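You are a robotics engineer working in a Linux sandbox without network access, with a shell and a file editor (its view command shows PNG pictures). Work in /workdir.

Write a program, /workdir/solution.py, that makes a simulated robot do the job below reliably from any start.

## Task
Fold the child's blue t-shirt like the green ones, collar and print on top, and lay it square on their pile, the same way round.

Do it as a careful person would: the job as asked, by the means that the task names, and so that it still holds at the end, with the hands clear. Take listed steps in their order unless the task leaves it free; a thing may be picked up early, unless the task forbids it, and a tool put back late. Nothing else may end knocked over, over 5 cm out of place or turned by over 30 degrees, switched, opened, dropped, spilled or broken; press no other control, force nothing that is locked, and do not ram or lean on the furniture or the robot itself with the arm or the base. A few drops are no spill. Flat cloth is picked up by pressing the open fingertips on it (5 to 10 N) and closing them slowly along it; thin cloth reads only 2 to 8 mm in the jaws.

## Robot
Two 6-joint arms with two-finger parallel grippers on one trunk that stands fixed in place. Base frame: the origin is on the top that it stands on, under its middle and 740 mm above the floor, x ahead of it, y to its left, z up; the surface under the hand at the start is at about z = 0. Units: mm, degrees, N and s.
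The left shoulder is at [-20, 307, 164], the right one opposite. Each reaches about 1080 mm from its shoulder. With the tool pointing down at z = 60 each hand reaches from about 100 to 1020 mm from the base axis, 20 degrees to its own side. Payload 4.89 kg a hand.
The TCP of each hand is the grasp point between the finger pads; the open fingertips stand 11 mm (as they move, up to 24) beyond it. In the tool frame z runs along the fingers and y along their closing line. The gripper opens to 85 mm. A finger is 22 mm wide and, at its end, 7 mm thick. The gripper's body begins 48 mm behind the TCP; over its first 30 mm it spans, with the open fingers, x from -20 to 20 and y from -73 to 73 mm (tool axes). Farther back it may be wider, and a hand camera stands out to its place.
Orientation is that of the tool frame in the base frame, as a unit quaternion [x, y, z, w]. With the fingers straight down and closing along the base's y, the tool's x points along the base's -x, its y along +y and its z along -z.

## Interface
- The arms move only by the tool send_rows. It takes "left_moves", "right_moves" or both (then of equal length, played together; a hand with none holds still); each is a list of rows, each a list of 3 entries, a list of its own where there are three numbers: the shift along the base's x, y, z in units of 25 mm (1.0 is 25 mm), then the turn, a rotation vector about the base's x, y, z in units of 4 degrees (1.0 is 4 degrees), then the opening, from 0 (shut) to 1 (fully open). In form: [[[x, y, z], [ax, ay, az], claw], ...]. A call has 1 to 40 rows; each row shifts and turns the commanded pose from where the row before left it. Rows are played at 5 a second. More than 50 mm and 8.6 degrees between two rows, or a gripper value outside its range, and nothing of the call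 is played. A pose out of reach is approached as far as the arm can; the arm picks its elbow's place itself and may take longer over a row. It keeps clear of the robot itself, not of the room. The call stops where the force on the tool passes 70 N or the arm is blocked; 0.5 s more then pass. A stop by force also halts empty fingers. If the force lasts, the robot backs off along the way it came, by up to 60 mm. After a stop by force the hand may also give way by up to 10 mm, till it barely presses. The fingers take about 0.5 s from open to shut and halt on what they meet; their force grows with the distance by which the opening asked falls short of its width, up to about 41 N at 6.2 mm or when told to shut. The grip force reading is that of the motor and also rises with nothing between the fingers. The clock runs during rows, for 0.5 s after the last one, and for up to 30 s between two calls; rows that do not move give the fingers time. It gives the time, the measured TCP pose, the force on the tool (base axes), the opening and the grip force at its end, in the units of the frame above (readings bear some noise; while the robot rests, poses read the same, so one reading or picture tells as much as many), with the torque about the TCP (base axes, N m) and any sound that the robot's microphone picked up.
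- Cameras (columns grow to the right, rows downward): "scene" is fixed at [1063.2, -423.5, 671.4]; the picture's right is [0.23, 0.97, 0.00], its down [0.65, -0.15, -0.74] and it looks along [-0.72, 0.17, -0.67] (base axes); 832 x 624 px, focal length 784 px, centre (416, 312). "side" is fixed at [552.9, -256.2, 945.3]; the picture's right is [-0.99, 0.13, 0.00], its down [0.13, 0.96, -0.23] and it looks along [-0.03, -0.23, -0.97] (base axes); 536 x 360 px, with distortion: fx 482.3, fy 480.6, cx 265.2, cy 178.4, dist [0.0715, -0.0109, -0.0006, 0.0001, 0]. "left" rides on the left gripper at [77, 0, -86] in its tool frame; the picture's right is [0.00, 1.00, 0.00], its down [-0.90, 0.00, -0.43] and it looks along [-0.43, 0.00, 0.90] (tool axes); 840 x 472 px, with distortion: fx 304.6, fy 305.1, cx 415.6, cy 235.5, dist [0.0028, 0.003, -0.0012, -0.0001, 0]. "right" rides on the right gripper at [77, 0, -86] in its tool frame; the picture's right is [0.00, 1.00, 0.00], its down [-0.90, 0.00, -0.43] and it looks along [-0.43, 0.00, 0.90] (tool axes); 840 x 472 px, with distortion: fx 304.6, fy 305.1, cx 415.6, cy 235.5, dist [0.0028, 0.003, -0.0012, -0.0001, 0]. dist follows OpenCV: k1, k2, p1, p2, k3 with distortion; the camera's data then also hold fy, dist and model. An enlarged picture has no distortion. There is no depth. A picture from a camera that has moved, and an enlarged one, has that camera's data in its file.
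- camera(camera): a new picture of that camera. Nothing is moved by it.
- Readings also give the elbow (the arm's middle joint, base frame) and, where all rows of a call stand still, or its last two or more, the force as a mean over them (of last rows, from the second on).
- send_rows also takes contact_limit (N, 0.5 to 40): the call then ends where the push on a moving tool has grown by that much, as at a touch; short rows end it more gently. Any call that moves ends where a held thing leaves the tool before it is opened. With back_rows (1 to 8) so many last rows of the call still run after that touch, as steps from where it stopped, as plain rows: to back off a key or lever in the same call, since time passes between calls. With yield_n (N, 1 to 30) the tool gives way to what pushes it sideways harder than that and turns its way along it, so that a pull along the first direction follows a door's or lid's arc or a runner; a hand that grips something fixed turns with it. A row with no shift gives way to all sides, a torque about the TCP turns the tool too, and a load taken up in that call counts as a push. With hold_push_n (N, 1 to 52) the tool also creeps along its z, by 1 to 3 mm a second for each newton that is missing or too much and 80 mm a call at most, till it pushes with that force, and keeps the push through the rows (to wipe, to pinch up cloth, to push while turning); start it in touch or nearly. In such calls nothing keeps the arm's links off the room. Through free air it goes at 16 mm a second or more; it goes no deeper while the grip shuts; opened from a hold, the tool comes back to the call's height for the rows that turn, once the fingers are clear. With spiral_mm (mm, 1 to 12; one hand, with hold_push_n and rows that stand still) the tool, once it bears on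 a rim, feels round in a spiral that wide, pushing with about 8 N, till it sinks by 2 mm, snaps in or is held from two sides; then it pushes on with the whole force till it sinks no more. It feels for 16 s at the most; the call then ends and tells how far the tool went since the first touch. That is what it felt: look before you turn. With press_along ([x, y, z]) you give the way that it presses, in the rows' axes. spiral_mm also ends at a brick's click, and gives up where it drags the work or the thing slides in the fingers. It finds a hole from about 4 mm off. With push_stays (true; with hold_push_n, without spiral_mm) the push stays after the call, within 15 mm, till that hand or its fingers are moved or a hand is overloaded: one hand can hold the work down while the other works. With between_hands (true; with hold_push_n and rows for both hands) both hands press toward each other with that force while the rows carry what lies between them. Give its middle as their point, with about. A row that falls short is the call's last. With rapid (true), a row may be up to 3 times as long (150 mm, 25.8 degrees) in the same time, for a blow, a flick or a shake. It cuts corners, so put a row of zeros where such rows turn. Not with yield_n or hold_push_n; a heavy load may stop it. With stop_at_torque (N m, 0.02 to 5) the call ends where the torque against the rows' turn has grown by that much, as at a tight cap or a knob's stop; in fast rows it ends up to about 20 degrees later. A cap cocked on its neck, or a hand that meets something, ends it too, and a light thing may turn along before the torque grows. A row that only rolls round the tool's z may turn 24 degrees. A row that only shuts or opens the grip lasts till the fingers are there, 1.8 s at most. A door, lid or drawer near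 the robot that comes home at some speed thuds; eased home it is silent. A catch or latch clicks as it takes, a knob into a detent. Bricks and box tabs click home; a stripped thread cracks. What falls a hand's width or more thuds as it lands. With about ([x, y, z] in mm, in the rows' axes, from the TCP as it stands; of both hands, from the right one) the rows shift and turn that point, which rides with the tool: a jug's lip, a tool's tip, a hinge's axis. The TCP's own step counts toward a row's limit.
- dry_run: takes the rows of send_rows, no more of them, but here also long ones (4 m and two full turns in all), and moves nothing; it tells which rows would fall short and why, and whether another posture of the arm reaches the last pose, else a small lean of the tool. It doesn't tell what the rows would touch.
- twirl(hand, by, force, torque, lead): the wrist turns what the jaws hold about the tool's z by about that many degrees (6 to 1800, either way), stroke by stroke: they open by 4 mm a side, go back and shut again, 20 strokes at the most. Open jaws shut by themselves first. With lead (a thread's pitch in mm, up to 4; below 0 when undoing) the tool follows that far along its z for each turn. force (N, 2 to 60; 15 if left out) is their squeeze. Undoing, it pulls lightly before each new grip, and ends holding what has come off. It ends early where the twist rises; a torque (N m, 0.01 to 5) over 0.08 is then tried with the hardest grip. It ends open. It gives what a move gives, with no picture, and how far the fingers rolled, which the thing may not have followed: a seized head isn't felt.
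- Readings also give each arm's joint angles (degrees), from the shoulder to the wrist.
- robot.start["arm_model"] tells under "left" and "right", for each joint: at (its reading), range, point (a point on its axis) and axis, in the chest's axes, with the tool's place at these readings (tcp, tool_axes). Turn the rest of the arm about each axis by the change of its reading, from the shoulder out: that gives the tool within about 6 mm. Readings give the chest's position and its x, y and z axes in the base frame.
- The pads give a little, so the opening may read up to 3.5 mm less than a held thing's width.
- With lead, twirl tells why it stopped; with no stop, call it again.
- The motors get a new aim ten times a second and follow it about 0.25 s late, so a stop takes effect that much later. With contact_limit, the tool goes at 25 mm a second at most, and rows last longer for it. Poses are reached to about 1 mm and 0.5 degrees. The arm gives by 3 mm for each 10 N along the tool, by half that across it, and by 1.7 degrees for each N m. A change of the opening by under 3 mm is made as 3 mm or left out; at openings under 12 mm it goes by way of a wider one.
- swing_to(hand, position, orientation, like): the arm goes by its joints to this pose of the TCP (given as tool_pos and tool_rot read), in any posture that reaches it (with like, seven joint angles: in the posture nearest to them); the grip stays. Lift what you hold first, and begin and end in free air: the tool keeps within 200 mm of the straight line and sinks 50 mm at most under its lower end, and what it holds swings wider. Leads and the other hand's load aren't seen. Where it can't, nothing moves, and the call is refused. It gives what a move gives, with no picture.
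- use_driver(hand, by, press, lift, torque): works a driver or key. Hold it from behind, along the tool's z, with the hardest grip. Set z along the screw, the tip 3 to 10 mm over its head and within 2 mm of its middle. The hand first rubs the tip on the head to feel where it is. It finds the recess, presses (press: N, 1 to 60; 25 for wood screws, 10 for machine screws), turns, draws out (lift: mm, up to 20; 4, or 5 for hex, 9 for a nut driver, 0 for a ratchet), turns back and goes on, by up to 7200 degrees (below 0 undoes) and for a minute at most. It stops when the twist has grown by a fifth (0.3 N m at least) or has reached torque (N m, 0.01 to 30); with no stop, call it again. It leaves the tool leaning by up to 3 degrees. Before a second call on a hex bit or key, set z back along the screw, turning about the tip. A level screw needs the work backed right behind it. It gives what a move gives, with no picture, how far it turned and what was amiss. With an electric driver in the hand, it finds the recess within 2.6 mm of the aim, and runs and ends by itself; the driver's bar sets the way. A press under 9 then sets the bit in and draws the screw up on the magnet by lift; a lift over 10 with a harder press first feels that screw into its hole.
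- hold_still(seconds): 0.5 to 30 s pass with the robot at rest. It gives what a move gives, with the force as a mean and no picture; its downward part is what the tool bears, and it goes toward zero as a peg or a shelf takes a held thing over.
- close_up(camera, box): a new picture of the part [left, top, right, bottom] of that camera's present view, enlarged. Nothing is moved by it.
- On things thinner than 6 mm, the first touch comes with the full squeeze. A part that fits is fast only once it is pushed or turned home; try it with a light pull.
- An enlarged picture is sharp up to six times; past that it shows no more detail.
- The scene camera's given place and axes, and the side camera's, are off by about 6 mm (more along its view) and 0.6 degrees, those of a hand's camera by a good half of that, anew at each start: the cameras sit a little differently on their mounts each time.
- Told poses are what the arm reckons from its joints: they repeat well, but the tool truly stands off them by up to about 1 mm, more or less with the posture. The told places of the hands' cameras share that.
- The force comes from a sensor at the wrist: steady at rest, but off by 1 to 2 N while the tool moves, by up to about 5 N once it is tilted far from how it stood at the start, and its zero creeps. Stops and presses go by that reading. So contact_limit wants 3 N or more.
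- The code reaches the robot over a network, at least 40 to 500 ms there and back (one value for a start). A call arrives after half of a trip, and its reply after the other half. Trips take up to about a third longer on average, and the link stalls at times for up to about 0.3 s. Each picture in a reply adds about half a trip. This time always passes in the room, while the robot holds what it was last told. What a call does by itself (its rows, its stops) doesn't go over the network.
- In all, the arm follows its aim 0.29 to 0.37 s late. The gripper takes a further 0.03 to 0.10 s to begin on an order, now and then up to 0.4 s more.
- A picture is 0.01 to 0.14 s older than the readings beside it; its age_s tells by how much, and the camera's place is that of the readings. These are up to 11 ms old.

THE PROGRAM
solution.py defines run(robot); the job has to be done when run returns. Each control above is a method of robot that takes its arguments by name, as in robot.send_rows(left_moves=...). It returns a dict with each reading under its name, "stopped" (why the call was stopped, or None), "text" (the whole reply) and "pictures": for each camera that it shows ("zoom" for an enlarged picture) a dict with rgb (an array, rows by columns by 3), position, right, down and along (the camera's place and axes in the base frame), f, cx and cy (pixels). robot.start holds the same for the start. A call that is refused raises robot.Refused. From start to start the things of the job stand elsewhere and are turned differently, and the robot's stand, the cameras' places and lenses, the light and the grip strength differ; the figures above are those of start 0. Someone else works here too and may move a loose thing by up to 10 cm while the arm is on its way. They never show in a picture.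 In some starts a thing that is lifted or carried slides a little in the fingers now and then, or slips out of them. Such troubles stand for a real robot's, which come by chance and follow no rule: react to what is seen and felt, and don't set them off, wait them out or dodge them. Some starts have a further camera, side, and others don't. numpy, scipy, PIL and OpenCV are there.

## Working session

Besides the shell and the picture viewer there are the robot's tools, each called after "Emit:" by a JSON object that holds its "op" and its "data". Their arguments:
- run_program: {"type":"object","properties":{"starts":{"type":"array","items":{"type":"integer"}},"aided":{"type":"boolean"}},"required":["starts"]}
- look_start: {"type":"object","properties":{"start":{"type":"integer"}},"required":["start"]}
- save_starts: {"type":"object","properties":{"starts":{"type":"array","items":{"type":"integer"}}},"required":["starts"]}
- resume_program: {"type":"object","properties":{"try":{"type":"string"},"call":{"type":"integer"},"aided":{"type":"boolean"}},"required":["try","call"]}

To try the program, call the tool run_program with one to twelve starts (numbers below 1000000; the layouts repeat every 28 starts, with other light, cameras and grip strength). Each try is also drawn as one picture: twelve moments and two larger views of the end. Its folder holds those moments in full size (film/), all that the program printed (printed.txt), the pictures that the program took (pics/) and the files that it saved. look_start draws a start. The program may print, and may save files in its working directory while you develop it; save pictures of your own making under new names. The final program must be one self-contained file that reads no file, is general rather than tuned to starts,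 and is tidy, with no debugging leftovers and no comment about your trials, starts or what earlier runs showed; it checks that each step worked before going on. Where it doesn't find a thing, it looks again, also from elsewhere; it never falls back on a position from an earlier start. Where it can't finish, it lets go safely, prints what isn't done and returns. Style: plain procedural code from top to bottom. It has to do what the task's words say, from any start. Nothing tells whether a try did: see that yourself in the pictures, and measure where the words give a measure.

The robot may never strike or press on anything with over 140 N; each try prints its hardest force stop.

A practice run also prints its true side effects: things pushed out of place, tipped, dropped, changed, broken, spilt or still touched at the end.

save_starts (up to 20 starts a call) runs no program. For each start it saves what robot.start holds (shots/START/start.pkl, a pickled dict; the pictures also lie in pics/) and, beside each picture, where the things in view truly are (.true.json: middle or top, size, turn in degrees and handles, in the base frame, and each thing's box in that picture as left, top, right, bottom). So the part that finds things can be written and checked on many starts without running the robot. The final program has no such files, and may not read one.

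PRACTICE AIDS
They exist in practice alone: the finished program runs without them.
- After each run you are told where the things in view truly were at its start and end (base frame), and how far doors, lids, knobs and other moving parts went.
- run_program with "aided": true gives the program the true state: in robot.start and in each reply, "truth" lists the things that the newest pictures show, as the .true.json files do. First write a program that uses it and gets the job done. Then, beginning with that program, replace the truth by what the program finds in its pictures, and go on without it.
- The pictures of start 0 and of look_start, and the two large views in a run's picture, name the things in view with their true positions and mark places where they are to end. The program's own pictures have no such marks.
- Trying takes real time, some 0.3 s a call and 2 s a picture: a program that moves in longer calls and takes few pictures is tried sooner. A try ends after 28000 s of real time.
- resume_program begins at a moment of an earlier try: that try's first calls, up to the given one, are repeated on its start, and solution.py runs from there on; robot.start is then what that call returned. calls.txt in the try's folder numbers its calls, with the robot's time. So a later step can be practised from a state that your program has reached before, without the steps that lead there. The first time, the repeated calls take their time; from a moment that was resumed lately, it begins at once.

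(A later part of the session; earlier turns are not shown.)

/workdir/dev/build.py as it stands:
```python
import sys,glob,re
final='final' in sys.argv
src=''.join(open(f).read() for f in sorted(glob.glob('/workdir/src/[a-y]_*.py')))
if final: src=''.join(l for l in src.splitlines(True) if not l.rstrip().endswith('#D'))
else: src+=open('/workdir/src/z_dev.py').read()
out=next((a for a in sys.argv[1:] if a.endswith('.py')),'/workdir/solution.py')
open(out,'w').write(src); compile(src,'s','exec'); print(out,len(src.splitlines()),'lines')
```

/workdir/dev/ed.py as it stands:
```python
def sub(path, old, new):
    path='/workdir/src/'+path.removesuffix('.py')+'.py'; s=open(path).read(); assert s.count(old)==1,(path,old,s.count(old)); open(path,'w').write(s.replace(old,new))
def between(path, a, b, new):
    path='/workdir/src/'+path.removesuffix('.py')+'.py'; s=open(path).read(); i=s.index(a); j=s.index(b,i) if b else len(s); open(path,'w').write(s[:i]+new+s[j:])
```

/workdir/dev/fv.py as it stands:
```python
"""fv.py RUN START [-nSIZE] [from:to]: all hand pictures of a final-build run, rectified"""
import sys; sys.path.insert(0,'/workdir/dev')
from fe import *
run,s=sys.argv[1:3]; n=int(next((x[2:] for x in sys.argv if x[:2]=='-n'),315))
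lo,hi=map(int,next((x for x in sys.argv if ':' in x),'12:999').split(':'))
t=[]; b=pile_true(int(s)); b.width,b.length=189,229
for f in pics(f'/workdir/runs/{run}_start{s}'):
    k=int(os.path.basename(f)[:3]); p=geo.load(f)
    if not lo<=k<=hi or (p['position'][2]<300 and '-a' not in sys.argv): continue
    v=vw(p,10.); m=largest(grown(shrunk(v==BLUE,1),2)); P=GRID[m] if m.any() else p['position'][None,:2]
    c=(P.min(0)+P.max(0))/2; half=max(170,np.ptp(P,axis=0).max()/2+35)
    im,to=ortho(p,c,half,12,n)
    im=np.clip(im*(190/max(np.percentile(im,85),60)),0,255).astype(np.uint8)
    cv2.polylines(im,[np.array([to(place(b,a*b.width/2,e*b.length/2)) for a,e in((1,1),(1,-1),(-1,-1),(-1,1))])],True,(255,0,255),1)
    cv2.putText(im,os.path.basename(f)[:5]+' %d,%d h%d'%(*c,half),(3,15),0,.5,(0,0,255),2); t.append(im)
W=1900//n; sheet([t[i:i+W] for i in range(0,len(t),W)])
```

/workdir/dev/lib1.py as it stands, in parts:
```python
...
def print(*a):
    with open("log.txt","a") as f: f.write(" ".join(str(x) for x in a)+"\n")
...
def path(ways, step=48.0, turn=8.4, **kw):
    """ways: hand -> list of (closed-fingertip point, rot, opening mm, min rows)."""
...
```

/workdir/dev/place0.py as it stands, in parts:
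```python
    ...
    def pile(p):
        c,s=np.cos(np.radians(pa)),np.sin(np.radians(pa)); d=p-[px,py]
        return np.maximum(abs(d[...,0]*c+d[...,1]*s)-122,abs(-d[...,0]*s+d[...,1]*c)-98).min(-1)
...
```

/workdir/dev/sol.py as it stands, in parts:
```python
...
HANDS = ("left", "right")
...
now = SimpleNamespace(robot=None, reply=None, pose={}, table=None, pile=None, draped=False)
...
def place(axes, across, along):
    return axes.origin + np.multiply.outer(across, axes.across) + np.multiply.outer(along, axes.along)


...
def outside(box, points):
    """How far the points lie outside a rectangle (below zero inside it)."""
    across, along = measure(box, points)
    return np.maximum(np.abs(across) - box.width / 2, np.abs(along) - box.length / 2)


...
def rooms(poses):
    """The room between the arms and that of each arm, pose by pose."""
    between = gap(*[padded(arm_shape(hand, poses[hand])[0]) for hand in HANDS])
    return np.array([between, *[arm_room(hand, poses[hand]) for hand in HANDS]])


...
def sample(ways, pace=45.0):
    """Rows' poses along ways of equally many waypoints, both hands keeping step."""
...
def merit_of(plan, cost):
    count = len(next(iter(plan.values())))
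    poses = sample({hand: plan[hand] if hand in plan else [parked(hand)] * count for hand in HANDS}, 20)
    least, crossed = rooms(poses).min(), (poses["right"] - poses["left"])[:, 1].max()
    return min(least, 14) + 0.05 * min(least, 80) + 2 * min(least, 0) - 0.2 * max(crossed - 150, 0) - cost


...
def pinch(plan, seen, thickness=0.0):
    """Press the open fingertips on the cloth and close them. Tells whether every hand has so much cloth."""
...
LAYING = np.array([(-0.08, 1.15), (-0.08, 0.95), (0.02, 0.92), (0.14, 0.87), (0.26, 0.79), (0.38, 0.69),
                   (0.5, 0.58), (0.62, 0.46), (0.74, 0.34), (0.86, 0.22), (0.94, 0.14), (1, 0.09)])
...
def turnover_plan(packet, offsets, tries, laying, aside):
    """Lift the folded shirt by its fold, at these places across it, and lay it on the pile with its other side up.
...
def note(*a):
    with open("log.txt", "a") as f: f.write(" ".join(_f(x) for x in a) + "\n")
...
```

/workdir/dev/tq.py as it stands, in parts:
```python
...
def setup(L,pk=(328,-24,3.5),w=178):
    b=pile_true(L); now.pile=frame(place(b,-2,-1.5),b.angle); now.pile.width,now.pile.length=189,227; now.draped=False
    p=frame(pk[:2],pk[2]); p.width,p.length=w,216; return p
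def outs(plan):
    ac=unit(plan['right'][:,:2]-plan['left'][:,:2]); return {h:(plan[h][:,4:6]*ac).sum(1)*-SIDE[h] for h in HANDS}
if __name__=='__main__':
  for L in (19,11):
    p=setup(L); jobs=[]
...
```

```bash
cd /workdir; export OMP_NUM_THREADS=1 OPENBLAS_NUM_THREADS=1; cat dev/mock2.py; cat dev/fe.py; time python dev/tq.py
```

```text
import sys; sys.path.insert(0,'/workdir/dev')
from t_see import *
from scipy.spatial.transform import Rotation as Rot
import sol
V='-v' in sys.argv
LOG=[]
def nt(*a):
    LOG.append(a)
    if V: print(' ',*[sol._f(x) for x in a])
sol.note=nt; sol.keep=lambda *a:0; sol.logged=lambda r:r
def layout(n):
    f=f'/workdir/tmp/lay{n}.pkl'
    if os.path.exists(f): return pickle.load(open(f,'rb'))
    m=n if glob.glob(f'/workdir/runs/00[67]_start{n}') else 20 if n==22 else 7
    pics=[geo.load(f) for f in sorted(glob.glob(f'/workdir/runs/00[67]_start{m}/pics/00[2356]_[lr]*.png'))]
    v=np.zeros(GRID.shape[:2],np.uint8)
    for p in pics: v=merged(v,vw(p,0.))
    table=fit_table(v); b,g=truth(n)
    pile=frame(np.mean([x['centre'][:2] for x in g],0),g[-1]['yaw']+90) if g else frame((126,-210),144)
    pile.width,pile.length=185,224
    heap=None
    if n==2:
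        now.table=table; p=min(pics,key=lambda p:np.linalg.norm(p['position'][:2]-b['centre'][:2]-np.array([60,0]))); s=seen_of(vw(p,12.)); heap=(s.points,s.print)
    r=dict(table=table,pile=pile,c=np.array(b['own_corners'])[2:,:2],heap=heap); pickle.dump(r,open(f,'wb')); return r
def ax(c): return frame(c.mean(0),angle_of(c[1]-c[0]))
def cells(p): return np.round((np.asarray(p)-[-150,-900])/2).astype(int)
def poly(v,pts,c): cv2.fillPoly(v,[cells(pts)[:,::-1].astype(np.int32)],int(c))
def sym(h): h=np.array(h,float); return np.vstack([h,h[::-1]*[-1,1]])
def rect(b): return [place(b,a*b.width/2,d*b.length/2) for a,d in((1,1),(1,-1),(-1,-1),(-1,1))]
def daisy(v,p): cv2.circle(v,tuple(int(x) for x in cells(p)[::-1]),18,PRINT,-1)
FULL=[(157,0),(157,255),(205,258),(240,325),(135,385),(50,430),(0,415)]; STRIP=[(77,0),(90,400),(50,430),(0,415)]
class R:
    class Refused(Exception): pass
    def __init__(s,n):
        s.start=pickle.load(open(f'/workdir/shots/{n}/start.pkl','rb')); s.r=dict(s.start); s.L=layout(n); s.stage=0; s.rooms={}; s.rows=0; s.pics=0; s.prev=None
    def view(s):
        s.pics+=1
        v=np.full(GRID.shape[:2],OTHER,np.uint8); L=s.L; poly(v,rect(L['table']),TABLE); poly(v,rect(L['pile']),GREEN); daisy(v,place(L['pile'],0,-42))
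        if s.stage==0:
            L2=layout(2)
            for pts,c in zip(L2['heap'],(BLUE,PRINT)):
                m=np.zeros(v.shape,bool); q=cells(place(ax(L['c']),*measure(ax(L2['c']),pts))); m[q[:,0],q[:,1]]=1; v[shrunk(grown(m,1),1)]=c
            return v
        site=s.site; P=lambda h:place(site,*np.array(h,float).T)
        if s.stage==1: poly(v,P(sym([(147,site.lead),(155,site.lead+190),(220,site.lead+220),(200,site.lead+255),(0,site.lead+255)])),BLUE); daisy(v,place(site,0,site.lead+230))
        if s.stage==2: poly(v,P(sym(FULL)),BLUE)
        if s.stage==3: poly(v,P(FULL+[(-u,w) for u,w in STRIP[::-1]]),BLUE)
        if s.stage==4: poly(v,P(sym([(87,20),(94,230),(50,260),(0,245)] if sol.now.pose['left'][6]==0 else STRIP)),BLUE)
        if s.stage==5: poly(v,P(sym([(85,200-170*site.draped),(90,428-170*site.draped)])),BLUE)
        if s.stage>=6:
            b=L['pile']; w=[70 if s.stage<k else 92 for k in (7,8)]; poly(v,place(b,np.array([-92,92,w[0],-w[1]]),np.array([-112,-112,112,112])),BLUE); daisy(v,place(b,0,-22))
        return v
    def dry_run(s,**kw):
        assert all(len(v)<=40 for v in kw.values()); json.dumps(kw); return {'text':'every row is in reach'}
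    def camera(s,**kw): return {'pictures':{'scene':None}}
    def send_rows(s,**kw):
        r=dict(s.r); fr=sys._getframe(2); who=fr.f_code.co_name
        for h in HANDS:
            rows=kw.get(h+'_moves')
            if not rows: continue
            assert 1<=len(rows)<=40; json.dumps(rows)
            if 'contact_limit' in kw: rows=rows[:-2]
            for d,a,g in rows:
                assert np.linalg.norm(d)<=2 and np.linalg.norm(a)*4<=8.6 and 0<=g<=1,(d,a,g,who)
                r[h+'_tool_pos']=(np.array(r[h+'_tool_pos'])+np.array(d)*25).round(2).tolist()
                r[h+'_tool_rot']=(Rot.from_rotvec(np.radians(np.array(a)*4))*Rot.from_quat(r[h+'_tool_rot'])).as_quat().tolist()
                r[h+'_width']=max(85*g,3)
            n=len(rows)
        if who=='release': s.stage+=1
        r['stopped']='touch' if 'contact_limit' in kw else None
        s.rows+=n; r['time']+=0.6+0.2*n; s.r=r; r['left_ft_force']=r['right_ft_force']=[0,0,7 if 'hold_push_n' in kw else 0]; return r
_move=sol.move
def mv(ways,pace=45.,**o):
    r=now.robot; who=sys._getframe(1).f_code.co_name; k=len(next(iter(ways.values())))
    sm=sample({h:[now.pose[h],*ways.get(h,[now.pose[h]]*k)] for h in HANDS})
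    key=(r.stage,'tr' if who=='travel' else 'op'); r.rooms[key]=min(r.rooms.get(key,99),rooms(sm).min())
    ok=_move(ways,pace,**o)
    if who=='release': r.stage+=1
    return ok
sol.move=mv
sol.top_view=lambda h,z: now.robot.view()
_sp=sol.spread_shirt; _lo=sol.lay_out
def lo(plan):
    now.robot.site=sys._getframe(1).f_locals.get('chosen') or now.robot.site; now.robot.__dict__.setdefault('op1',[(h[0],int(np.linalg.norm(w[0][4:6])),int(w[0][2])) for h,w in plan.items()]); return _lo(plan)
sol.lay_out=lo
if __name__=='__main__':
  layout(2)
  for n in [int(a) for a in sys.argv[1:] if a[0]!='-'] or range(28):
    r=R(n); LOG.clear(); t=time.process_time(); sol.run(r)
    print(n,'st',r.stage,'site',sol._f([r.site.origin,r.site.angle,int(r.site.draped),r.site.lead]),'T%.0f cpu%.0f pics%d'%(r.r['time'],time.process_time()-t,r.pics),'op',[int(r.rooms.get((k,'op'),99)) for k in range(8)],'tr',[int(r.rooms.get((k,'tr'),99)) for k in range(8)],'plans',[int(a[1]) for a in LOG if a[0]=='plan'][-8:],'hands',[len(a)-2 for a in LOG if a[0]=='plan'][-4:],'op1',r.op1,flush=True)
"""fe.py RUN [starts] [-nSIZE]: last view on the pile of final-build runs, rectified on the true pile"""
import sys; sys.path.insert(0,'/workdir/dev')
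from kv import *
def pile_true(s):
    if s%28==2: return frame((119,-213),145)
    g=truth(s%28)[1][-1]; return frame(g['centre'][:2],g['yaw']+90)
def pics(d): return sorted(glob.glob(d+'/pics/*_left.png')+glob.glob(d+'/pics/*_right.png'))
if __name__=='__main__':
  run=sys.argv[1]; t=[]; n=int(next((x[2:] for x in sys.argv if x[:2]=='-n'),470))
  starts=[x for x in sys.argv[2:] if x[0]!='-'] or [d.split('start')[-1] for d in sorted(glob.glob(f'/workdir/runs/{run}_start*'))]
  for s in starts:
    d=f'/workdir/runs/{run}_start{s}'; b=pile_true(int(s)); f=pics(d)[-1]; p=geo.load(f)
    u=np.linspace(-150,150,n); G=place(b,*np.meshgrid(u,-u))
    q=np.nan_to_num(project(p,np.dstack([G,np.full((n,n),54)]))[0],nan=-9).astype(np.float32)
    im=cv2.remap(p['rgb'][...,::-1].copy(),q[...,0],q[...,1],cv2.INTER_CUBIC)
    lab=cv2.remap(classify(p),q[...,0],q[...,1],0); m=largest(ndimage.binary_fill_holes(shrunk(grown((lab==BLUE)|(lab==PRINT),3),3)))
    X,Y=np.meshgrid(u,-u); xs,ys=X[m],Y[m]
    print(s,'L%d'%(int(s)%28),'x %.0f..%.0f y %.0f..%.0f'%(xs.min(),xs.max(),ys.min(),ys.max()),'beyond',np.round([-xs.min()-94.5,xs.max()-94.5,-ys.min()-114.5,ys.max()-114.5]).astype(int),'size %.0f x %.0f'%(np.ptp(xs),np.ptp(ys)))
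    im=np.clip(im*(190/np.percentile(im,85)),0,255).astype(np.uint8)
    for e,c in((0,(255,0,255)),(15,(0,255,255))):
        w,l=(189/2+e)*n/300,(229/2+e)*n/300; cv2.rectangle(im,(int(n/2-w),int(n/2-l)),(int(n/2+w),int(n/2+l)),c,1)
    cv2.putText(im,'%s L%d'%(s,int(s)%28),(5,18),0,.6,(0,0,255),2); t.append(im)
  W=1900//n; sheet([t[i:i+W] for i in range(0,len(t),W)])
19 merit -1.005968641296933 {'left': array([339.,  40.,  10.,  94.,   0.,  -1.,  40.]), 'right': array([347., -86.,  10.,  94.,  -1.,  23.,  40.])}
left [-1, -1, 0, -1, -1, -1, -1, -1, -1, -1, -1, -1, -1, 0, 0, 1, 1, -1, -3, -5, -7, -10, -11, -14, -15, -14, -13, -13, -16, -19, -23, -26, -31, -33, -37]
right [-23, -23, -24, -24, -23, -23, -23, -23, -23, -22, -23, -22, -22, -22, -22, -22, -21, -19, -17, -13, -10, -4, 2, 8, 17, 12, 7, 2, -1, -4, -6, -6, -6, -6, -6]
 yaws [93, 93] cost 2.6 merit -265 plain first [-33.  81. 151.] plain min [ -76. -330.  -15.] eased min [-38. -86.  16.] at [18 33 20]
    relaxed merit 15 [17. 17. 22.] ('l', [-1, -1, -1, -7, -15, -36]) ('r', [-23, -23, -22, -9, 17, -3])
 yaws [93, -86] cost 2.6 merit -265 plain first [-60.  81. 106.] plain min [ -76. -330.  -15.] eased min [-60. -86.  16.] at [10 33 20]
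    relaxed merit 14 [16. 17. 27.] ('l', [-23, -10, -3, -6, -18, -35]) ('r', [-27, -5, -19, -8, 18, -5])
 yaws [-86, 93] cost 2.6 merit -265 plain first [ 26. 172. 151.] plain min [ -76. -330.  -15.] eased min [-36. -86.  16.] at [21 33 20]
    relaxed merit 10 [16. 17. 18.] ('l', [0, 0, 0, -5, -15, -36]) ('r', [0, 0, 0, -1, 16, -3])
 yaws [-86, -86] cost 2.6 merit -265 plain first [-33. 172. 106.] plain min [ -76. -330.  -15.] eased min [-37. -86.  16.] at [18 33 20]
    relaxed merit 15 [16. 17. 28.] ('l', [-1, -1, 2, -6, -23, -36]) ('r', [-22, -23, -22, -12, 18, -3])
11 merit -0.4386110444596074 {'left': array([339.,  40.,  10.,  94.,   0.,  -1.,  40.]), 'right': array([347., -86.,  10.,  94.,  -1.,  23.,  40.])}
left [-1, -1, 0, -1, -1, -1, -1, -1, 0, 0, 0, 1, 0, 0, -1, -1, 0, -1, -2, -5, -8, -11, -13, -15, -18, -19, -20, -20, -20, -22, -25, -29, -33, -35, -35]
right [-23, -23, -24, -24, -23, -23, -23, -23, -24, -24, -24, -23, -23, -23, -22, -22, -22, -21, -19, -15, -10, -5, 0, 5, 12, 7, 4, 1, 0, 1, 2, 2, 2, 2, 2]
 yaws [93, 93] cost 2.4 merit -215 plain first [-33.  81. 151.] plain min [ -43. -266.   -1.] eased min [-70. -18.  16.] at [23 33 19]
    relaxed merit 15 [17. 17. 42.] ('l', [-1, -1, 0, -8, -18, -35]) ('r', [-23, -23, -23, -10, 13, 3])
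 yaws [93, -86] cost 2.4 merit -215 plain first [-60.  81. 106.] plain min [ -60. -266.   -1.] eased min [-70. -18.  16.] at [23 33 19]
    relaxed merit 14 [17. 18. 48.] ('l', [-23, -10, -2, -6, -13, -38]) ('r', [-26, -4, -19, -12, 12, 2])
 yaws [-86, 93] cost 2.4 merit -215 plain first [ 26. 172. 151.] plain min [ -43. -266.   -1.] eased min [-70. -18.  16.] at [23 33 19]
    relaxed merit 14 [17. 17. 18.] ('l', [0, 0, 0, -7, -22, -35]) ('r', [0, 0, 0, -1, 16, 3])
 yaws [-86, -86] cost 2.4 merit -215 plain first [-33. 172. 106.] plain min [ -43. -266.   -1.] eased min [-70. -18.  16.] at [23 33 19]
    relaxed merit 15 [16. 17. 43.] ('l', [-1, -1, 1, -7, -17, -35]) ('r', [-22, -23, -23, -12, 13, 3])
real	0m37.633s
user	0m32.793s
sys	0m4.206s
```

```bash
cd /workdir; export OMP_NUM_THREADS=1 OPENBLAS_NUM_THREADS=1; cat src/c_shape.py | sed -n 1,138p; python dev/fv.py 041 2028 -n380 25:999 >/dev/null
```

```text
# ---------------------------------------------------------------- the shirt's shape

HALF_OUTLINE = np.array([(0, 0), (80, 0), (157, 0), (157, 130), (157, 255), (205, 258), (237, 325),
                         (135, 385), (50, 425), *itertools.product((0, 80), range(70, 400, 70))], float)
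OUTLINE = np.vstack([HALF_OUTLINE, HALF_OUTLINE * [-1, 1]])


def farthest(points, direction, depth=3.0):
    """The middle of the points that lie farthest in a direction."""
    extent = points @ direction
    return points[extent > extent.max() - depth].mean(0)


def sleeves_of_heap(seen):
    """Tips and inward directions of the sleeves, left then right, where the heap fans out from its print."""
    if len(seen.print) < 40:
        return None
    apex = farthest(seen.print, unit(seen.print.mean(0) - seen.points.mean(0)), 30)
    rays = seen.points - apex
    distance = np.linalg.norm(rays, axis=1)
    bearing = wrap(angle_of(rays) - angle_of(rays.mean(0)))
    far = distance > 165
    if far.sum() < 100 or not 50 < np.ptp(bearing[far]) < 125:
        return None
    sleeves = []
    for side in (1, -1):
        lobe = far & (side * bearing > (side * bearing[far]).max() - 11)
        if not 175 < distance[lobe].max() < 275:
            return None
        end = seen.points[lobe & (distance > distance[lobe].max() - 35)].mean(0)
        inward = unit(apex - end)
        sleeves.append((end - inward * ((end - seen.points[lobe]) @ inward).max(), angle_of(inward)))
    return sleeves


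def sleeves_of_spread(seen, site):
    """The same for a shirt that lies roughly spread on its site."""
    upper = seen.points[measure(site, seen.points)[1] > 200]
    if len(upper) < 100:
        return None
    tips = [farthest(upper, side * site.across) for side in (-1, 1)]
    if np.linalg.norm(tips[1] - tips[0]) < 350:
        return None
    return [(tip, angle_of(upper[np.linalg.norm(upper - tip, axis=1) < 60].mean(0) - tip)) for tip in tips]


def hem_of(seen, site):
    """Axes in the middle of the hem, with its width, if the hem lies straight and free."""
    left, right = [farthest(seen.points, side * site.across - site.along, 2) for side in (-1, 1)]
    hem = frame((left + right) / 2, angle_of(right - left) + 90)
    hem.width = np.linalg.norm(right - left)
    across, along = measure(hem, seen.points)
    filled = ((np.abs(across) < hem.width / 2) & (along > 0) & (along < 100)).sum() * CELL ** 2 / (100 * hem.width + 1)
    note("hem", hem.origin, hem.angle, hem.width, filled, along.min())  #D
    return hem if 255 < hem.width < 345 and filled > 0.85 and along.min() > -35 else None


def edge_at(points, axes, across, side=1):
    """How far along the axes the cloth reaches at this place across them (with side -1, backward)."""
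    offsets, along = measure(axes, points)
    near = np.abs(offsets - across) < 6
    return side * (side * along[near]).max() if near.any() else np.nan


def shoulders_of(points, axes):
    """How far across the axes the middle of the shoulders lies, and how far along them the points of the neck."""
    across, along = measure(axes, points)
    middle = np.percentile(across[np.abs(along - along.max() + 85) < 25], [1, 99]).mean()
    neck = [along[np.abs(across - middle - side * 50) < 22].max(initial=0) for side in (-1, 1)]
    return np.array([middle, np.mean(neck)])


def cloth_length(axes, across, along):
    """The length of cloth from the hem to this place, up and down the pile where it is draped."""
    line = place(axes, across, np.linspace(0, along, 60))
    return np.linalg.norm(np.diff(np.column_stack([line, 1.25 * under_cloth(line)]), axis=0), axis=1).sum()


def body_of(seen, site):
    """Axes from the middle of the hem to that of the shoulders, with the length to the points of the neck."""
    hem = np.mean([farthest(seen.points, side * site.across - site.along, 2) for side in (-1, 1)], 0)
    along = (seen.points - hem) @ site.along
    body = frame(hem, angle_of(seen.points[along > 0.58 * along.max()].mean(0) - hem))
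    body.length = cloth_length(body, 0, shoulders_of(seen.points, body)[1])
    return body


def follow(axes, before, after, side):
    """The axes, moved as the hem corner and the shoulder on this side have moved from one look to the next."""
    old, new = [np.array([farthest(seen.points, side * axes.across + slant * axes.along) for slant in (-1, 0.5)])
                for seen in (before, after)]
    old_axes, new_axes = [frame(marks.mean(0), angle_of(marks[1] - marks[0])) for marks in (old, new)]
    return frame(place(new_axes, *measure(old_axes, axes.origin)), axes.angle + wrap(new_axes.angle - old_axes.angle))


def lies_flat(seen, site, slack):
    """Whether the shirt lies on its face at its full length, but for some slack, with shoulders and sleeves out."""
    hem = hem_of(seen, site)
    if hem is None or len(seen.print) > 40:
        return False
    body = body_of(seen, site)
    across = measure(body, seen.points)[0]
    shoulders = [cloth_length(body, offset, edge_at(seen.points, body, offset)) for offset in (-110, 110)]
    note("spread", body.origin, body.angle, body.length, shoulders, across.min(), across.max(), area(seen.mask))  #D
    return (body.length + slack > 409 - 7 * now.draped and np.min(shoulders) + slack > 376 - 6 * now.draped
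            and hem.width > 280 and min(-across.min(), across.max()) > 170)


def site_for(angle):
    """The best place to spread the shirt with its collar pointing at this angle: axes at the hem, with a merit.

    Where the table is too small, the shirt's upper half is draped over the pile.
    The shirt is first laid farther along, by the site's lead, and then drawn back.
    """
    middles = np.stack(np.meshgrid(np.arange(250, 520, 5.0), np.arange(-200, 201, 5.0)), -1).reshape(-1, 2)
    axes = frame(-235 * toward(angle), angle)
    cloth = middles[:, None] + place(axes, *OUTLINE.T)
    from_pile, from_robot = outside(now.pile, cloth), from_feet(cloth).min(1)
    draped = from_pile.min(1) < -15
    first_laid = middles[:, None] + place(axes, np.array([-200, 200]), 410)
    on_table = ((10 - outside(now.table, cloth).max(1)).clip(max=45)
                - 0.15 * outside(now.table, first_laid).max(1).clip(0))
    from_arms = np.linalg.norm(np.abs(cloth) - SHOULDER[:2], axis=-1).min(1)
    off_robot = 3 * (from_robot - 55).clip(max=0) + 0.1 * from_robot.clip(max=90) + 0.4 * (from_arms - 215).clip(max=0)
    off_pile = (0.3 * from_pile.min(1).clip(0, 50) + 0.3 * from_pile[:, np.abs(OUTLINE[:, 0]) > 200].min(1).clip(0, 70)
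                + 0.7 * (from_pile[:, OUTLINE[:, 1] < 100].min(1) - 45).clip(max=0))
    awkward = (0.02 * np.abs(middles[:, 0] - 390) + 0.0006 * middles[:, 1] ** 2 + 0.3 * abs(angle)
               + 0.08 * abs(wrap(now.pile.angle + 180 - angle))
               + draped * (0.5 * abs(angle) + 0.15 * (middles[:, 0] - 335).clip(0)))
    merit = on_table + off_robot + off_pile - awkward
    pick = np.argmax(merit)
    site = frame(middles[pick] + axes.origin, angle)
    site.merit, site.draped = merit[pick], bool(draped[pick])
    site.lead = next((lead for lead in (175, 160, 145, 130)
                      if outside(now.pile, place(site, np.array([-130, 130]), lead + 25)).min() > 30), 115)
    site.merit -= 0.1 * (175 - site.lead)
    return site
```

View /workdir/tmp/m.jpg

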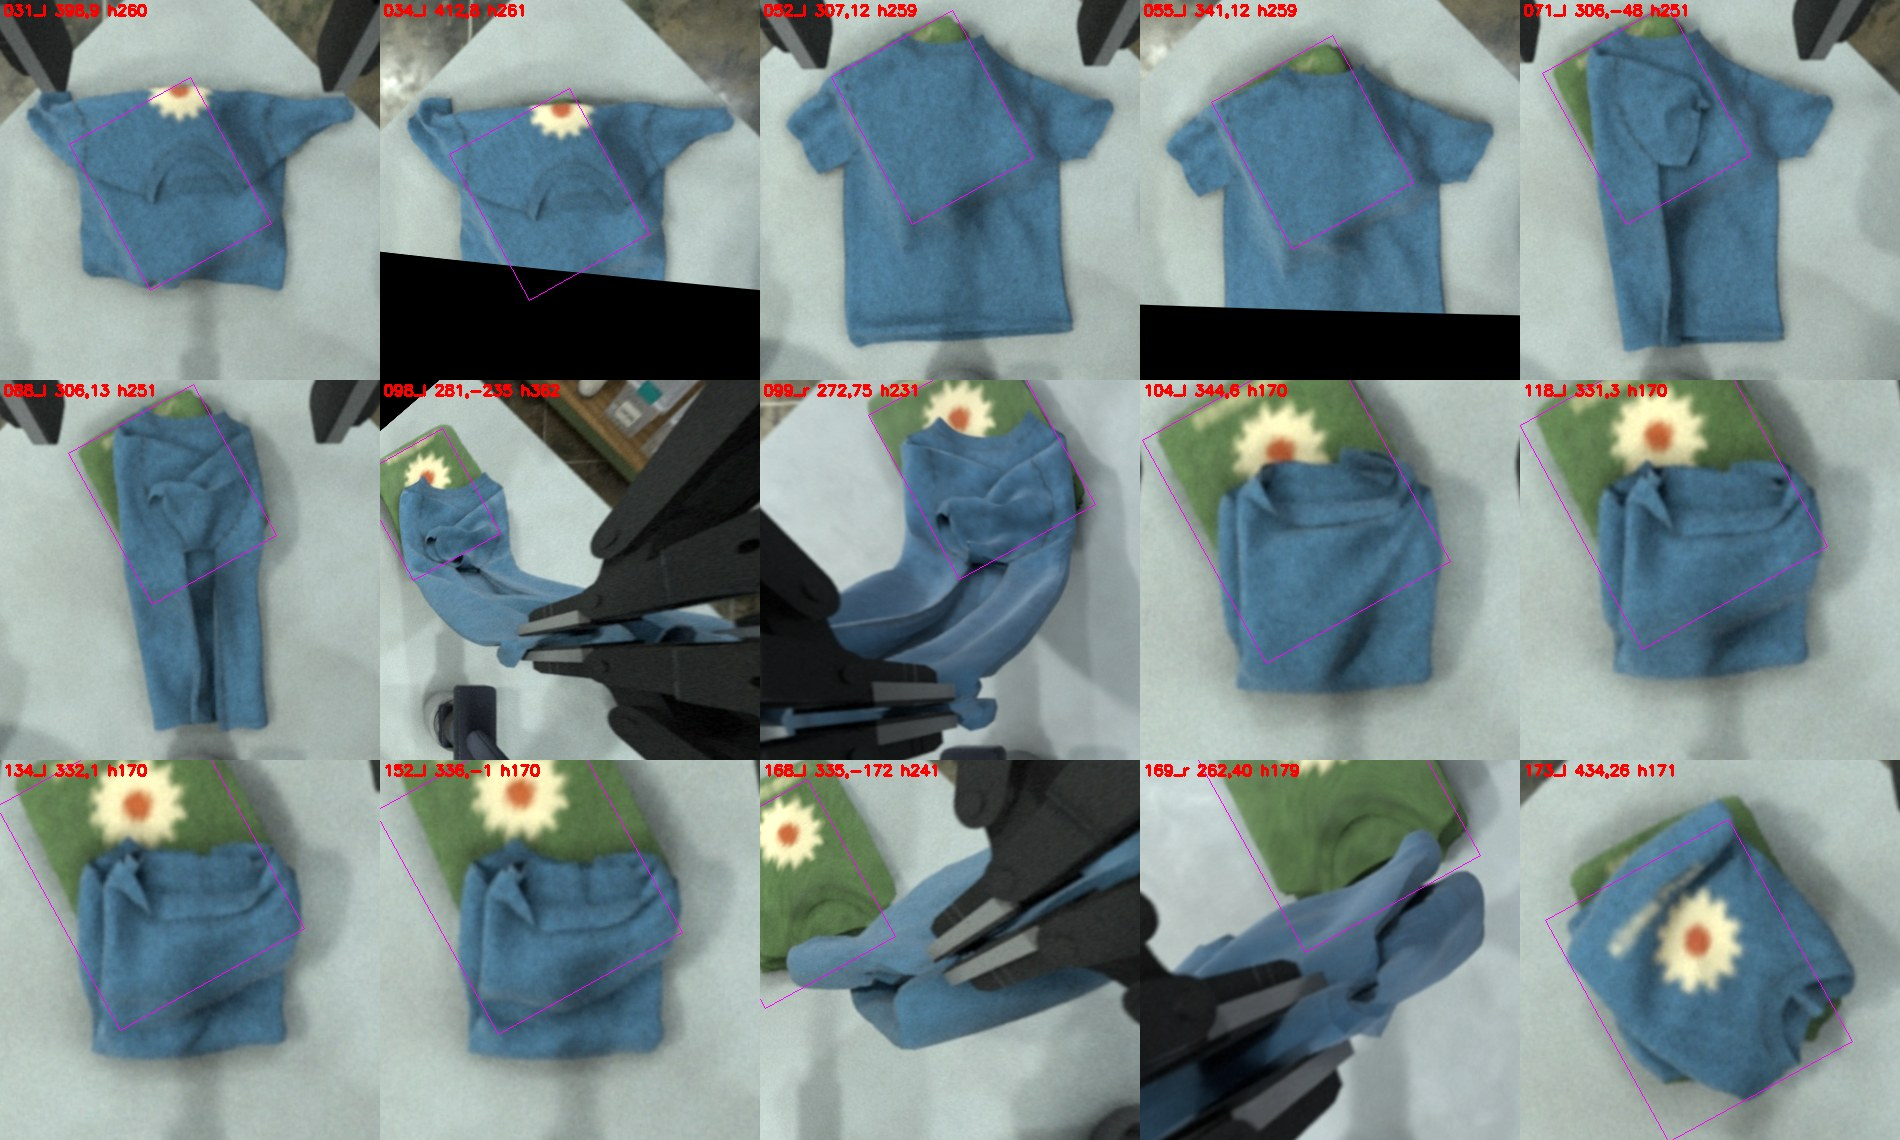

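```bash
cd /workdir; export OMP_NUM_THREADS=1 OPENBLAS_NUM_THREADS=1; python - <<'E'
import sys; sys.path.insert(0,'dev')
from ed import sub
sub('d_hold','''            plan = dict(zip(hands, ways))
            found.append((merit_of(plan, sum(costs)), plan, sum(costs), dict(zip(hands, plain))))
        found.sort(key=lambda entry: -entry[0])
        plans.append(found[0][:2])
        to_fit += found[:fittings * (len(jobs) - 1)]
''','''            plan = dict(zip(hands, ways))
            found.append((merit_of(plan, sum(costs)), plan, sum(costs), dict(zip(hands, plain))))
        found.sort(key=lambda entry: -entry[0])
        plans.append(found[0][:2])
        if len(jobs) == 2:
            to_fit += found[:fittings] + [max(found, key=lambda entry: upright_merit(entry[3]) - entry[2])]
''')
sub('d_hold','''def plan_grips(*jobs, fittings=2):
    """Share one or two grips out to the hands. Gives each hand's way, and the plan's merit.

    Where two arms are short of room, their leans are fitted to each other in so many of the best plans.
    """''','''def upright_merit(plan):
    return merit_of({hand: way[:1] for hand, way in plan.items()}, 0)


def plan_grips(*jobs, fittings=2):
    """Share one or two grips out to the hands. Gives each hand's way, and the plan's merit.

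    Where two arms are short of room, their leans are fitted to each other in so many of the best plans,
    and in the one that has most room for an upright pinch.
    """''')
sub('e_steps','''    The lift stops well short of the aim, since the last of the cloth would slip off the pile with a rush.
''','''    The lift stops well short of the aim, since the last of the cloth would slip off the pile with a rush;
    but the fold must come to lie so far from the pile that fingers can be set on it.
''')
sub('e_steps','''        note("drawn", error)  #D
        if error[1] < 95 or lifts == 5:
            break
        rise = min((error[1] - 78) / 3, 16)
''','''        fingers = place(body, *(aim + error)[:, None] + [np.linspace(-80, 80, 17), np.full(17, 60 - now.pile.length)])
        missing = max(error[1] - 95, min(10 - outside(now.pile, fingers).min(), error[1] - 15))
        note("drawn", error, outside(now.pile, fingers).min())  #D
        if missing < 0 or lifts == 6:
            break
        rise = min((missing + 17) / 3, 16)
''')
sub('e_steps','for lifts in range(6):','for lifts in range(7):')
E
python dev/build.py /workdir/dev/sol.py; cat dev/rp.py | head -60
cat > dev/tr.py <<'E'
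import sys; sys.path.insert(0,'/workdir/dev')
from tq import *
import time
for L in map(int,sys.argv[1:]):
    p=setup(L); t=time.process_time()
    plan,m=turnover_plan(p,np.array([-1,1])*(p.width/2-26),0,LAYING,0); o=outs(plan)
    print(L,'merit %.0f cpu %.1f'%(m,time.process_time()-t),[int(plan[h][0,3]) for h in HANDS],rooms(sample(plan,20)).min(1).round(),*[(h[0],o[h][[0,5,12,16,20,22,24,26,28,-1]].round().astype(int).tolist()) for h in HANDS],flush=True)
E
(python dev/tr.py 19 11 1 8 > tmp/a.txt & python dev/tr.py 10 13 24 14 > tmp/b.txt; wait); cat tmp/a.txt tmp/b.txt
```

```text
/workdir/dev/sol.py 1379 lines
"""rp.py RUN START: replay the program on the recorded pictures, moves mocked"""
import sys; sys.path.insert(0,'/workdir/dev')
from fe import *
from scipy.spatial.transform import Rotation as Rot
import sol
sol.keep=lambda *a:0; sol.logged=lambda r:r
class R:
    class Refused(Exception): pass
    def __init__(s,d,n):
        s.start=pickle.load(open(f'/workdir/shots/{n%28}/start.pkl','rb')); s.r=dict(s.start); s.fs=[f for f in pics(d) if '/000_' not in f]
    def dry_run(s,**kw): return {'text':'ok'}
    def camera(s,camera):
        if not s.fs: raise SystemExit('no more pictures')
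        f=s.fs.pop(0); p=geo.load(f)
        if camera not in os.path.basename(f): raise SystemExit('diverged at '+f)
        exp=np.array(s.r[camera+'_tool_pos'])+Rot.from_quat(s.r[camera+'_tool_rot']).apply([77,0,-86])
        print('  pic',os.path.basename(f),'off %.0f'%np.linalg.norm(exp-p['position']),sys._getframe(2).f_code.co_name); return {'pictures':{camera:p}}
    def send_rows(s,**kw):
        r=dict(s.r)
        for h in HANDS:
            rows=kw.get(h+'_moves')
            if not rows: continue
            if 'contact_limit' in kw: rows=rows[:-2]
            for d,a,g in rows:
                r[h+'_tool_pos']=(np.array(r[h+'_tool_pos'])+np.array(d)*25).round(2).tolist()
                r[h+'_tool_rot']=(Rot.from_rotvec(np.radians(np.array(a)*4))*Rot.from_quat(r[h+'_tool_rot'])).as_quat().tolist()
                r[h+'_width']=max(85*g,3)
        r['stopped']='touch' if 'contact_limit' in kw else None
        s.r=r; r['left_ft_force']=r['right_ft_force']=[0,0,7 if 'hold_push_n' in kw else 0]; return r
_move=sol.move
def mv(ways,pace=45.,**o):
    who=sys._getframe(1).f_code.co_name; k=len(next(iter(ways.values())))
    if who=='carry':
        sm=sample({h:[now.pose[h],*ways.get(h,[now.pose[h]]*k)] for h in HANDS},pace); rm=rooms(sm)
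        print('  carry',sys._getframe(2).f_code.co_name,len(sm['left'])-1,'rows; rooms',rm.min(1).round(),'at',rm.argmin(1),'end',rm[:,-1].round(),*[sol._f(w[-1]) for w in ways.values()])
    return _move(ways,pace,**o)
sol.move=mv
if __name__=='__main__':
    run,s=sys.argv[1:3]; sol.run(R(f'/workdir/runs/{run}_start{s}',int(s)))
19 merit 2 cpu 12.4 [-86, 93] [19. 23. 11.] ('l', [0, 0, 0, 0, -5, -11, -15, -14, -17, -37]) ('r', [0, 0, 0, 0, -2, 3, 16, 6, 0, -6])
11 merit 6 cpu 12.0 [-86, 93] [19. 23. 13.] ('l', [0, 0, 0, 0, -7, -15, -22, -18, -19, -35]) ('r', [0, 0, 0, 0, -1, 1, 16, 10, 6, 2])
1 merit -2 cpu 11.8 [93, 93] [18. 23. 23.] ('l', [-1, -1, 0, -4, -7, -4, -5, -5, -7, -15]) ('r', [-23, -23, -21, -15, -6, 4, 16, 8, 0, -14])
8 merit 1 cpu 11.6 [-86, 93] [23. 22.  9.] ('l', [0, 0, 0, 0, -3, -6, -8, -9, -11, -19]) ('r', [0, 0, 0, 0, 0, 2, 8, 2, -1, -1])
10 merit 1 cpu 12.9 [-86, 93] [18. 23. 11.] ('l', [0, 0, 0, -1, -6, -10, -12, -16, -22, -32]) ('r', [0, 0, 0, -1, -5, 1, 7, 0, -3, 0])
13 merit 5 cpu 13.5 [-86, 93] [21. 20. 38.] ('l', [0, 0, 0, -1, -5, -7, -9, -12, -16, -28]) ('r', [0, 0, 0, -1, -7, -6, -5, -5, -4, 0])
24 merit 8 cpu 6.9 [-86, 93] [19. 22. 26.] ('l', [0, 0, 0, 0, -10, -14, -18, -16, -16, -35]) ('r', [0, 0, 0, 0, 1, 5, 14, 8, 7, 4])
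14 merit -274 cpu 12.4 [-86, 93] [ 21. -74.  74.] ('l', [0, 0, 0, -6, -14, -24, -25, -29, -33, -34]) ('r', [0, 0, 0, 1, 3, 2, 1, 0, 1, 0])
```

```bash
cd /workdir; export OMP_NUM_THREADS=1 OPENBLAS_NUM_THREADS=1; sed -i 's/for L in (19,11):/for L in map(int,sys.argv[1:]):/' dev/tq.py; (python dev/tq.py 1 > tmp/a.txt & (for s in 2017 2029; do ls -d runs/04*_start$s; done; python dev/rp.py 041 2029 | grep -E "packet|plan|rest|carry" | tail -8) > tmp/b.txt 2>&1; wait); cat tmp/a.txt tmp/b.txt
```

```text
1 merit -2.377688993545723 {'left': array([339.,  40.,  10.,  94.,   0.,  -1.,  40.]), 'right': array([347., -86.,  10.,  94.,  -1.,  23.,  40.])}
left [-1, -1, 0, -1, -1, -1, -1, -1, -1, 0, 0, 0, 0, 0, -1, -3, -4, -5, -6, -7, -7, -6, -4, -5, -5, -5, -5, -6, -7, -8, -9, -10, -12, -13, -15]
right [-23, -23, -24, -24, -23, -23, -23, -23, -23, -23, -23, -22, -21, -20, -19, -18, -15, -13, -11, -9, -6, -1, 4, 9, 16, 13, 8, 3, 0, -4, -6, -8, -11, -13, -14]
 yaws [93, 93] cost 2.6 merit -397 plain first [-33.  81. 151.] plain min [ -44. -366.  -37.] eased min [ -54. -129.   20.] at [21 33 26]
    relaxed merit 15 [18. 17. 17.] ('l', [-1, -1, 0, -7, -5, -12]) ('r', [-23, -23, -21, -5, 17, -10])
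 yaws [93, -86] cost 2.6 merit -397 plain first [-60.  81. 106.] plain min [ -60. -366.  -37.] eased min [ -60. -129.   20.] at [13 33 26]
    relaxed merit 14 [17. 17. 17.] ('l', [-23, -10, 0, 1, -2, -11]) ('r', [-26, -7, -20, -6, 14, -14])
 yaws [-86, 93] cost 2.6 merit -397 plain first [ 26. 172. 151.] plain min [ -44. -366.  -37.] eased min [ -45. -129.   20.] at [29 33 26]
    relaxed merit 8 [18. 17. 18.] ('l', [0, 0, 0, -1, -4, -11]) ('r', [0, 0, 0, 0, 13, -13])
 yaws [-86, -86] cost 2.6 merit -397 plain first [-33. 172. 106.] plain min [ -44. -366.  -37.] eased min [ -46. -129.   20.] at [21 33 26]
    relaxed merit 15 [17. 17. 17.] ('l', [-1, -1, 2, -5, -8, -12]) ('r', [-22, -23, -21, -6, 14, -10])
runs/040_start2017
runs/041_start2029
  carry fold_side 18 rows; rooms [ 37.  36. 134.] at [ 0 18 18] end [ 72.  36. 134.] (162 -38 16 -178 1.7 -40 0.0) (437 34 16 2.5 1.7 -40 0.0)
  plan 15 (left (131 42 5.0 -87 0.0 0.0 36) (512 63 20 -87 -35 -1.9 0.0)) (right (135 -80 5.0 93 0.0 0.0 36) (521 -59 20 93 -35 -1.9 0.0))
  carry fold_in_half 24 rows; rooms [22. 45. 66.] at [14  0  0] end [ 22. 189. 169.] (512 63 20 -87 -35 -1.9 0.0) (521 -59 20 93 -35 -1.9 0.0)
  packet (332 -8.8) 5.3 180 217 4.2 183 38188
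  plan 4.7 (left (341 56 10 -85 0.0 0.0 40) (455 -570 60 -116 13 -49 0.0)) (right (352 -71 10 95 0.0 0.0 40) (368 -662 60 20 -37 29 0.0))
  rest ()
  carry lay_on_pile 45 rows; rooms [27. 21. 37.] at [16 45 39] end [33. 21. 79.] (295 -416 287 -133 2.2 -14 0.0) (209 -511 287 44 -9.3 15 0.0)
  carry lay_on_pile 20 rows; rooms [23. 21. 55.] at [3 0 3] end [ 42.  28. 208.] (449 -560 60 -116 13 -49 0.0) (370 -660 60 20 -37 29 0.0)
```

```bash
cd /workdir; export OMP_NUM_THREADS=1 OPENBLAS_NUM_THREADS=1; python - <<'E'
import sys; sys.path.insert(0,'dev')
from ed import sub
sub('d_hold','[0.3, 0.1]','[0.5, 0.1]')
sub('e_steps','merit > -12 and','merit > -15 and')
sub('e_steps','now.pile.width / 2 + 1 - 7 * now.draped','now.pile.width / 2 - 1 - 6 * now.draped')
E
python dev/build.py /workdir/dev/sol.py
cd dev; F='^ *(drawn|rest)|^[0-9]+ st|Not done|Error|Trace'
(python mock2.py 1 14 12 -v 2>&1 | grep -E "$F" > ../tmp/a.txt & python mock2.py 2 0 9 -v 2>&1| grep -E "$F" > ../tmp/b.txt; wait); cat ../tmp/a.txt ../tmp/b.txt
```

```text
/workdir/dev/sol.py 1379 lines
  rest ()
1 st 6 site ((163 -71) 15 0 175) T159 cpu67 pics26 op [6, 17, 14, 28, 15, 18, 99, 99] tr [-7, 31, 20, 17, 15, 15, 35, 99] plans [1, 0, 13, 14, 14, 15, 14, 4] hands [2, 2, 2, 2] op1 [('l', 11, 10), ('r', 15, 10)]
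  rest ((right 5))
14 st 7 site ((274 212) -75 0 175) T157 cpu140 pics26 op [5, 14, 15, 16, 15, 17, 44, 99] tr [-1, 12, 41, 27, 17, 17, 99, 44] plans [14, 14, 14, 4, -277, -174, -17, 1] hands [2, 2, 2, 2] op1 [('l', 21, 10), ('r', 2, 10)]
  drawn (-0.4 0.0) 51
  rest ()
12 st 6 site ((100 0.0) 0.0 1 175) T145 cpu10 pics28 op [21, 23, 10, 12, 12, 13, 99, 99] tr [24, 62, 60, 20, 12, 20, 14, 99] plans [15, 15, 15, 15, 12, 14] hands [2, 2, 2, 2] op1 [('l', 0, 10), ('r', 0, 10)]
  rest ()
2 st 6 site ((207 264) -60 0 175) T218 cpu28 pics26 op [25, 19, 14, 14, 15, 17, 99, 99] tr [25, 48, 64, 35, 31, 15, 17, 99] plans [15, 14, 13, 9, -15, 6] hands [2, 2, 2, 2] op1 [('l', 0, 10), ('r', 0, 10)]
  rest ((right 2))
0 st 7 site ((284 212) -75 0 175) T155 cpu94 pics26 op [0, 16, 13, 18, 17, 17, 46, 99] tr [-6, 13, 46, 32, 17, 17, 99, 46] plans [11, 12, 14, 14, 14, 4, -23, 1] hands [2, 2, 2, 2] op1 [('r', 0, 10), ('l', 8, 10)]
  drawn (-0.0 0.0) 117
  rest ()
9 st 6 site ((100 -25) 0.0 1 175) T144 cpu10 pics28 op [45, 11, 12, 13, 13, 18, 99, 99] tr [17, 73, 37, 36, 14, 20, 17, 99] plans [16, 14, 14, 13, 14, 14] hands [2, 2, 2, 2] op1 [('l', 0, 10), ('r', 0, 10)]
```

```bash
cd /workdir; export OMP_NUM_THREADS=1 OPENBLAS_NUM_THREADS=1; python - <<'E'
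import sys; sys.path.insert(0,'dev')
from ed import sub
sub('d_hold','''def upright_merit(plan):
    return merit_of({hand: way[:1] for hand, way in plan.items()}, 0)


def plan_grips(*jobs, fittings=2):
    """Share one or two grips out to the hands. Gives each hand's way, and the plan's merit.

    Where two arms are short of room, their leans are fitted to each other in so many of the best plans,
    and in the one that has most room for an upright pinch.
    """''','''def merit_at_pinch(plan):
    return merit_of({hand: way[:1] for hand, way in plan.items()}, 0)


def plan_grips(*jobs, fittings=2, upright=False):
    """Share one or two grips out to the hands. Gives each hand's way, and the plan's merit.

    Where two arms are short of room, their leans are fitted to each other in so many of the best plans.
    With 'upright', the plans that have room for a pinch without a lean come first.
    """''')
sub('d_hold','''        if len(jobs) == 2:
            to_fit += found[:fittings] + [max(found, key=lambda entry: upright_merit(entry[3]) - entry[2])]
''','''        if upright:
            found.sort(key=lambda entry: entry[2] - merit_at_pinch(entry[3]))
        to_fit += found[:fittings * (len(jobs) - 1)]
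''')
sub('d_hold','[0.5, 0.1]','[0.3 + 0.2 * upright, 0.1]')
sub('e_steps','''    plan, merit = plan_grips(*jobs)
    allow_for''','''    plan, merit = plan_grips(*jobs, upright=True)
    allow_for''')
sub('e_steps','''    It hangs free on the way and is laid down collar first, a little away from any foot of the robot close by.
''','''    It hangs free on the way and is laid down collar first, a little away from any foot of the robot close by.
    The pinch is to be upright: fingers that straighten later would spread the flaps that hang from them.
''')
E
python dev/build.py /workdir/dev/sol.py; sed -n 66,105p src/d_hold.py
cat > dev/ts.py <<'E'
import sys; sys.path.insert(0,'/workdir/dev')
from tq import *
import time
for L,pk in ((14,(430,-20,-75)),):
    pass
E
(python dev/tr.py 1 19 11 > tmp/a.txt & (cd dev; python mock2.py 0 -v 2>&1| grep -E '^ *(rest|packet)|^[0-9]+ st|Not done|Error|Trace') > tmp/b.txt; wait); cat tmp/a.txt tmp/b.txt
```

```text
/workdir/dev/sol.py 1381 lines
def merit_of(plan, cost):
    count = len(next(iter(plan.values())))
    poses = sample({hand: plan[hand] if hand in plan else [parked(hand)] * count for hand in HANDS}, 20)
    least, crossed = rooms(poses).min(), (poses["right"] - poses["left"])[:, 1].max()
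    return min(least, 14) + 0.05 * min(least, 80) + 2 * min(least, 0) - 0.2 * max(crossed - 150, 0) - cost


def merit_at_pinch(plan):
    return merit_of({hand: way[:1] for hand, way in plan.items()}, 0)


def plan_grips(*jobs, fittings=2, upright=False):
    """Share one or two grips out to the hands. Gives each hand's way, and the plan's merit.

    Where two arms are short of room, their leans are fitted to each other in so many of the best plans.
    With 'upright', the plans that have room for a pinch without a lean come first.
    """
    plans, to_fit = [], []
    for hands in itertools.permutations(HANDS, len(jobs)):
        found = []
        for choice in itertools.product(*[ways_for(hand, job) for hand, job in zip(hands, jobs)]):
            costs, ways, plain = zip(*choice)
            plan = dict(zip(hands, ways))
            found.append((merit_of(plan, sum(costs)), plan, sum(costs), dict(zip(hands, plain))))
        found.sort(key=lambda entry: -entry[0])
        plans.append(found[0][:2])
        if upright:
            found.sort(key=lambda entry: entry[2] - merit_at_pinch(entry[3]))
        to_fit += found[:fittings * (len(jobs) - 1)]
    for _, _, cost, plain in sorted(to_fit, key=lambda entry: -entry[0]):
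        if max(merit for merit, _ in plans) < 10 - cost:
            fitted = relaxed(plain)
            leans = np.linalg.norm([fitted[hand][[0, -1], 4:6] - plain[hand][[0, -1], 4:6] for hand in HANDS], axis=-1)
            plans.append((merit_of(fitted, max(cost, leans.sum(0) @ [0.3 + 0.2 * upright, 0.1])), fitted))
    merit, plan = max(plans, key=lambda entry: entry[0])
    note("plan", merit, *[(hand, way[0], way[-1]) for hand, way in plan.items()])  #D
    return plan, merit


def still_there(plan, seen):
1 merit -2 cpu 9.1 [-86, 93] [19. 21.  9.] ('l', [0, 0, 0, 0, -1, -2, -4, -4, -5, -14]) ('r', [0, 0, 0, 0, 0, 3, 13, 8, 3, -15])
19 merit 2 cpu 10.0 [-86, 93] [19. 23. 11.] ('l', [0, 0, 0, 0, -5, -11, -15, -14, -17, -37]) ('r', [0, 0, 0, 0, -2, 3, 16, 6, 0, -6])
11 merit 6 cpu 9.5 [-86, 93] [19. 23. 13.] ('l', [0, 0, 0, 0, -7, -15, -22, -18, -19, -35]) ('r', [0, 0, 0, 0, -1, 1, 16, 10, 6, 2])
  packet (336 19) -75 172 227 -75 181 40428
  rest ((right 2))
0 st 7 site ((284 212) -75 0 175) T155 cpu68 pics26 op [0, 16, 13, 18, 17, 17, 46, 99] tr [-6, 13, 46, 32, 17, 17, 99, 46] plans [11, 12, 14, 14, 14, 8, -23, 1] hands [2, 2, 2, 2] op1 [('r', 0, 10), ('l', 8, 10)]
```

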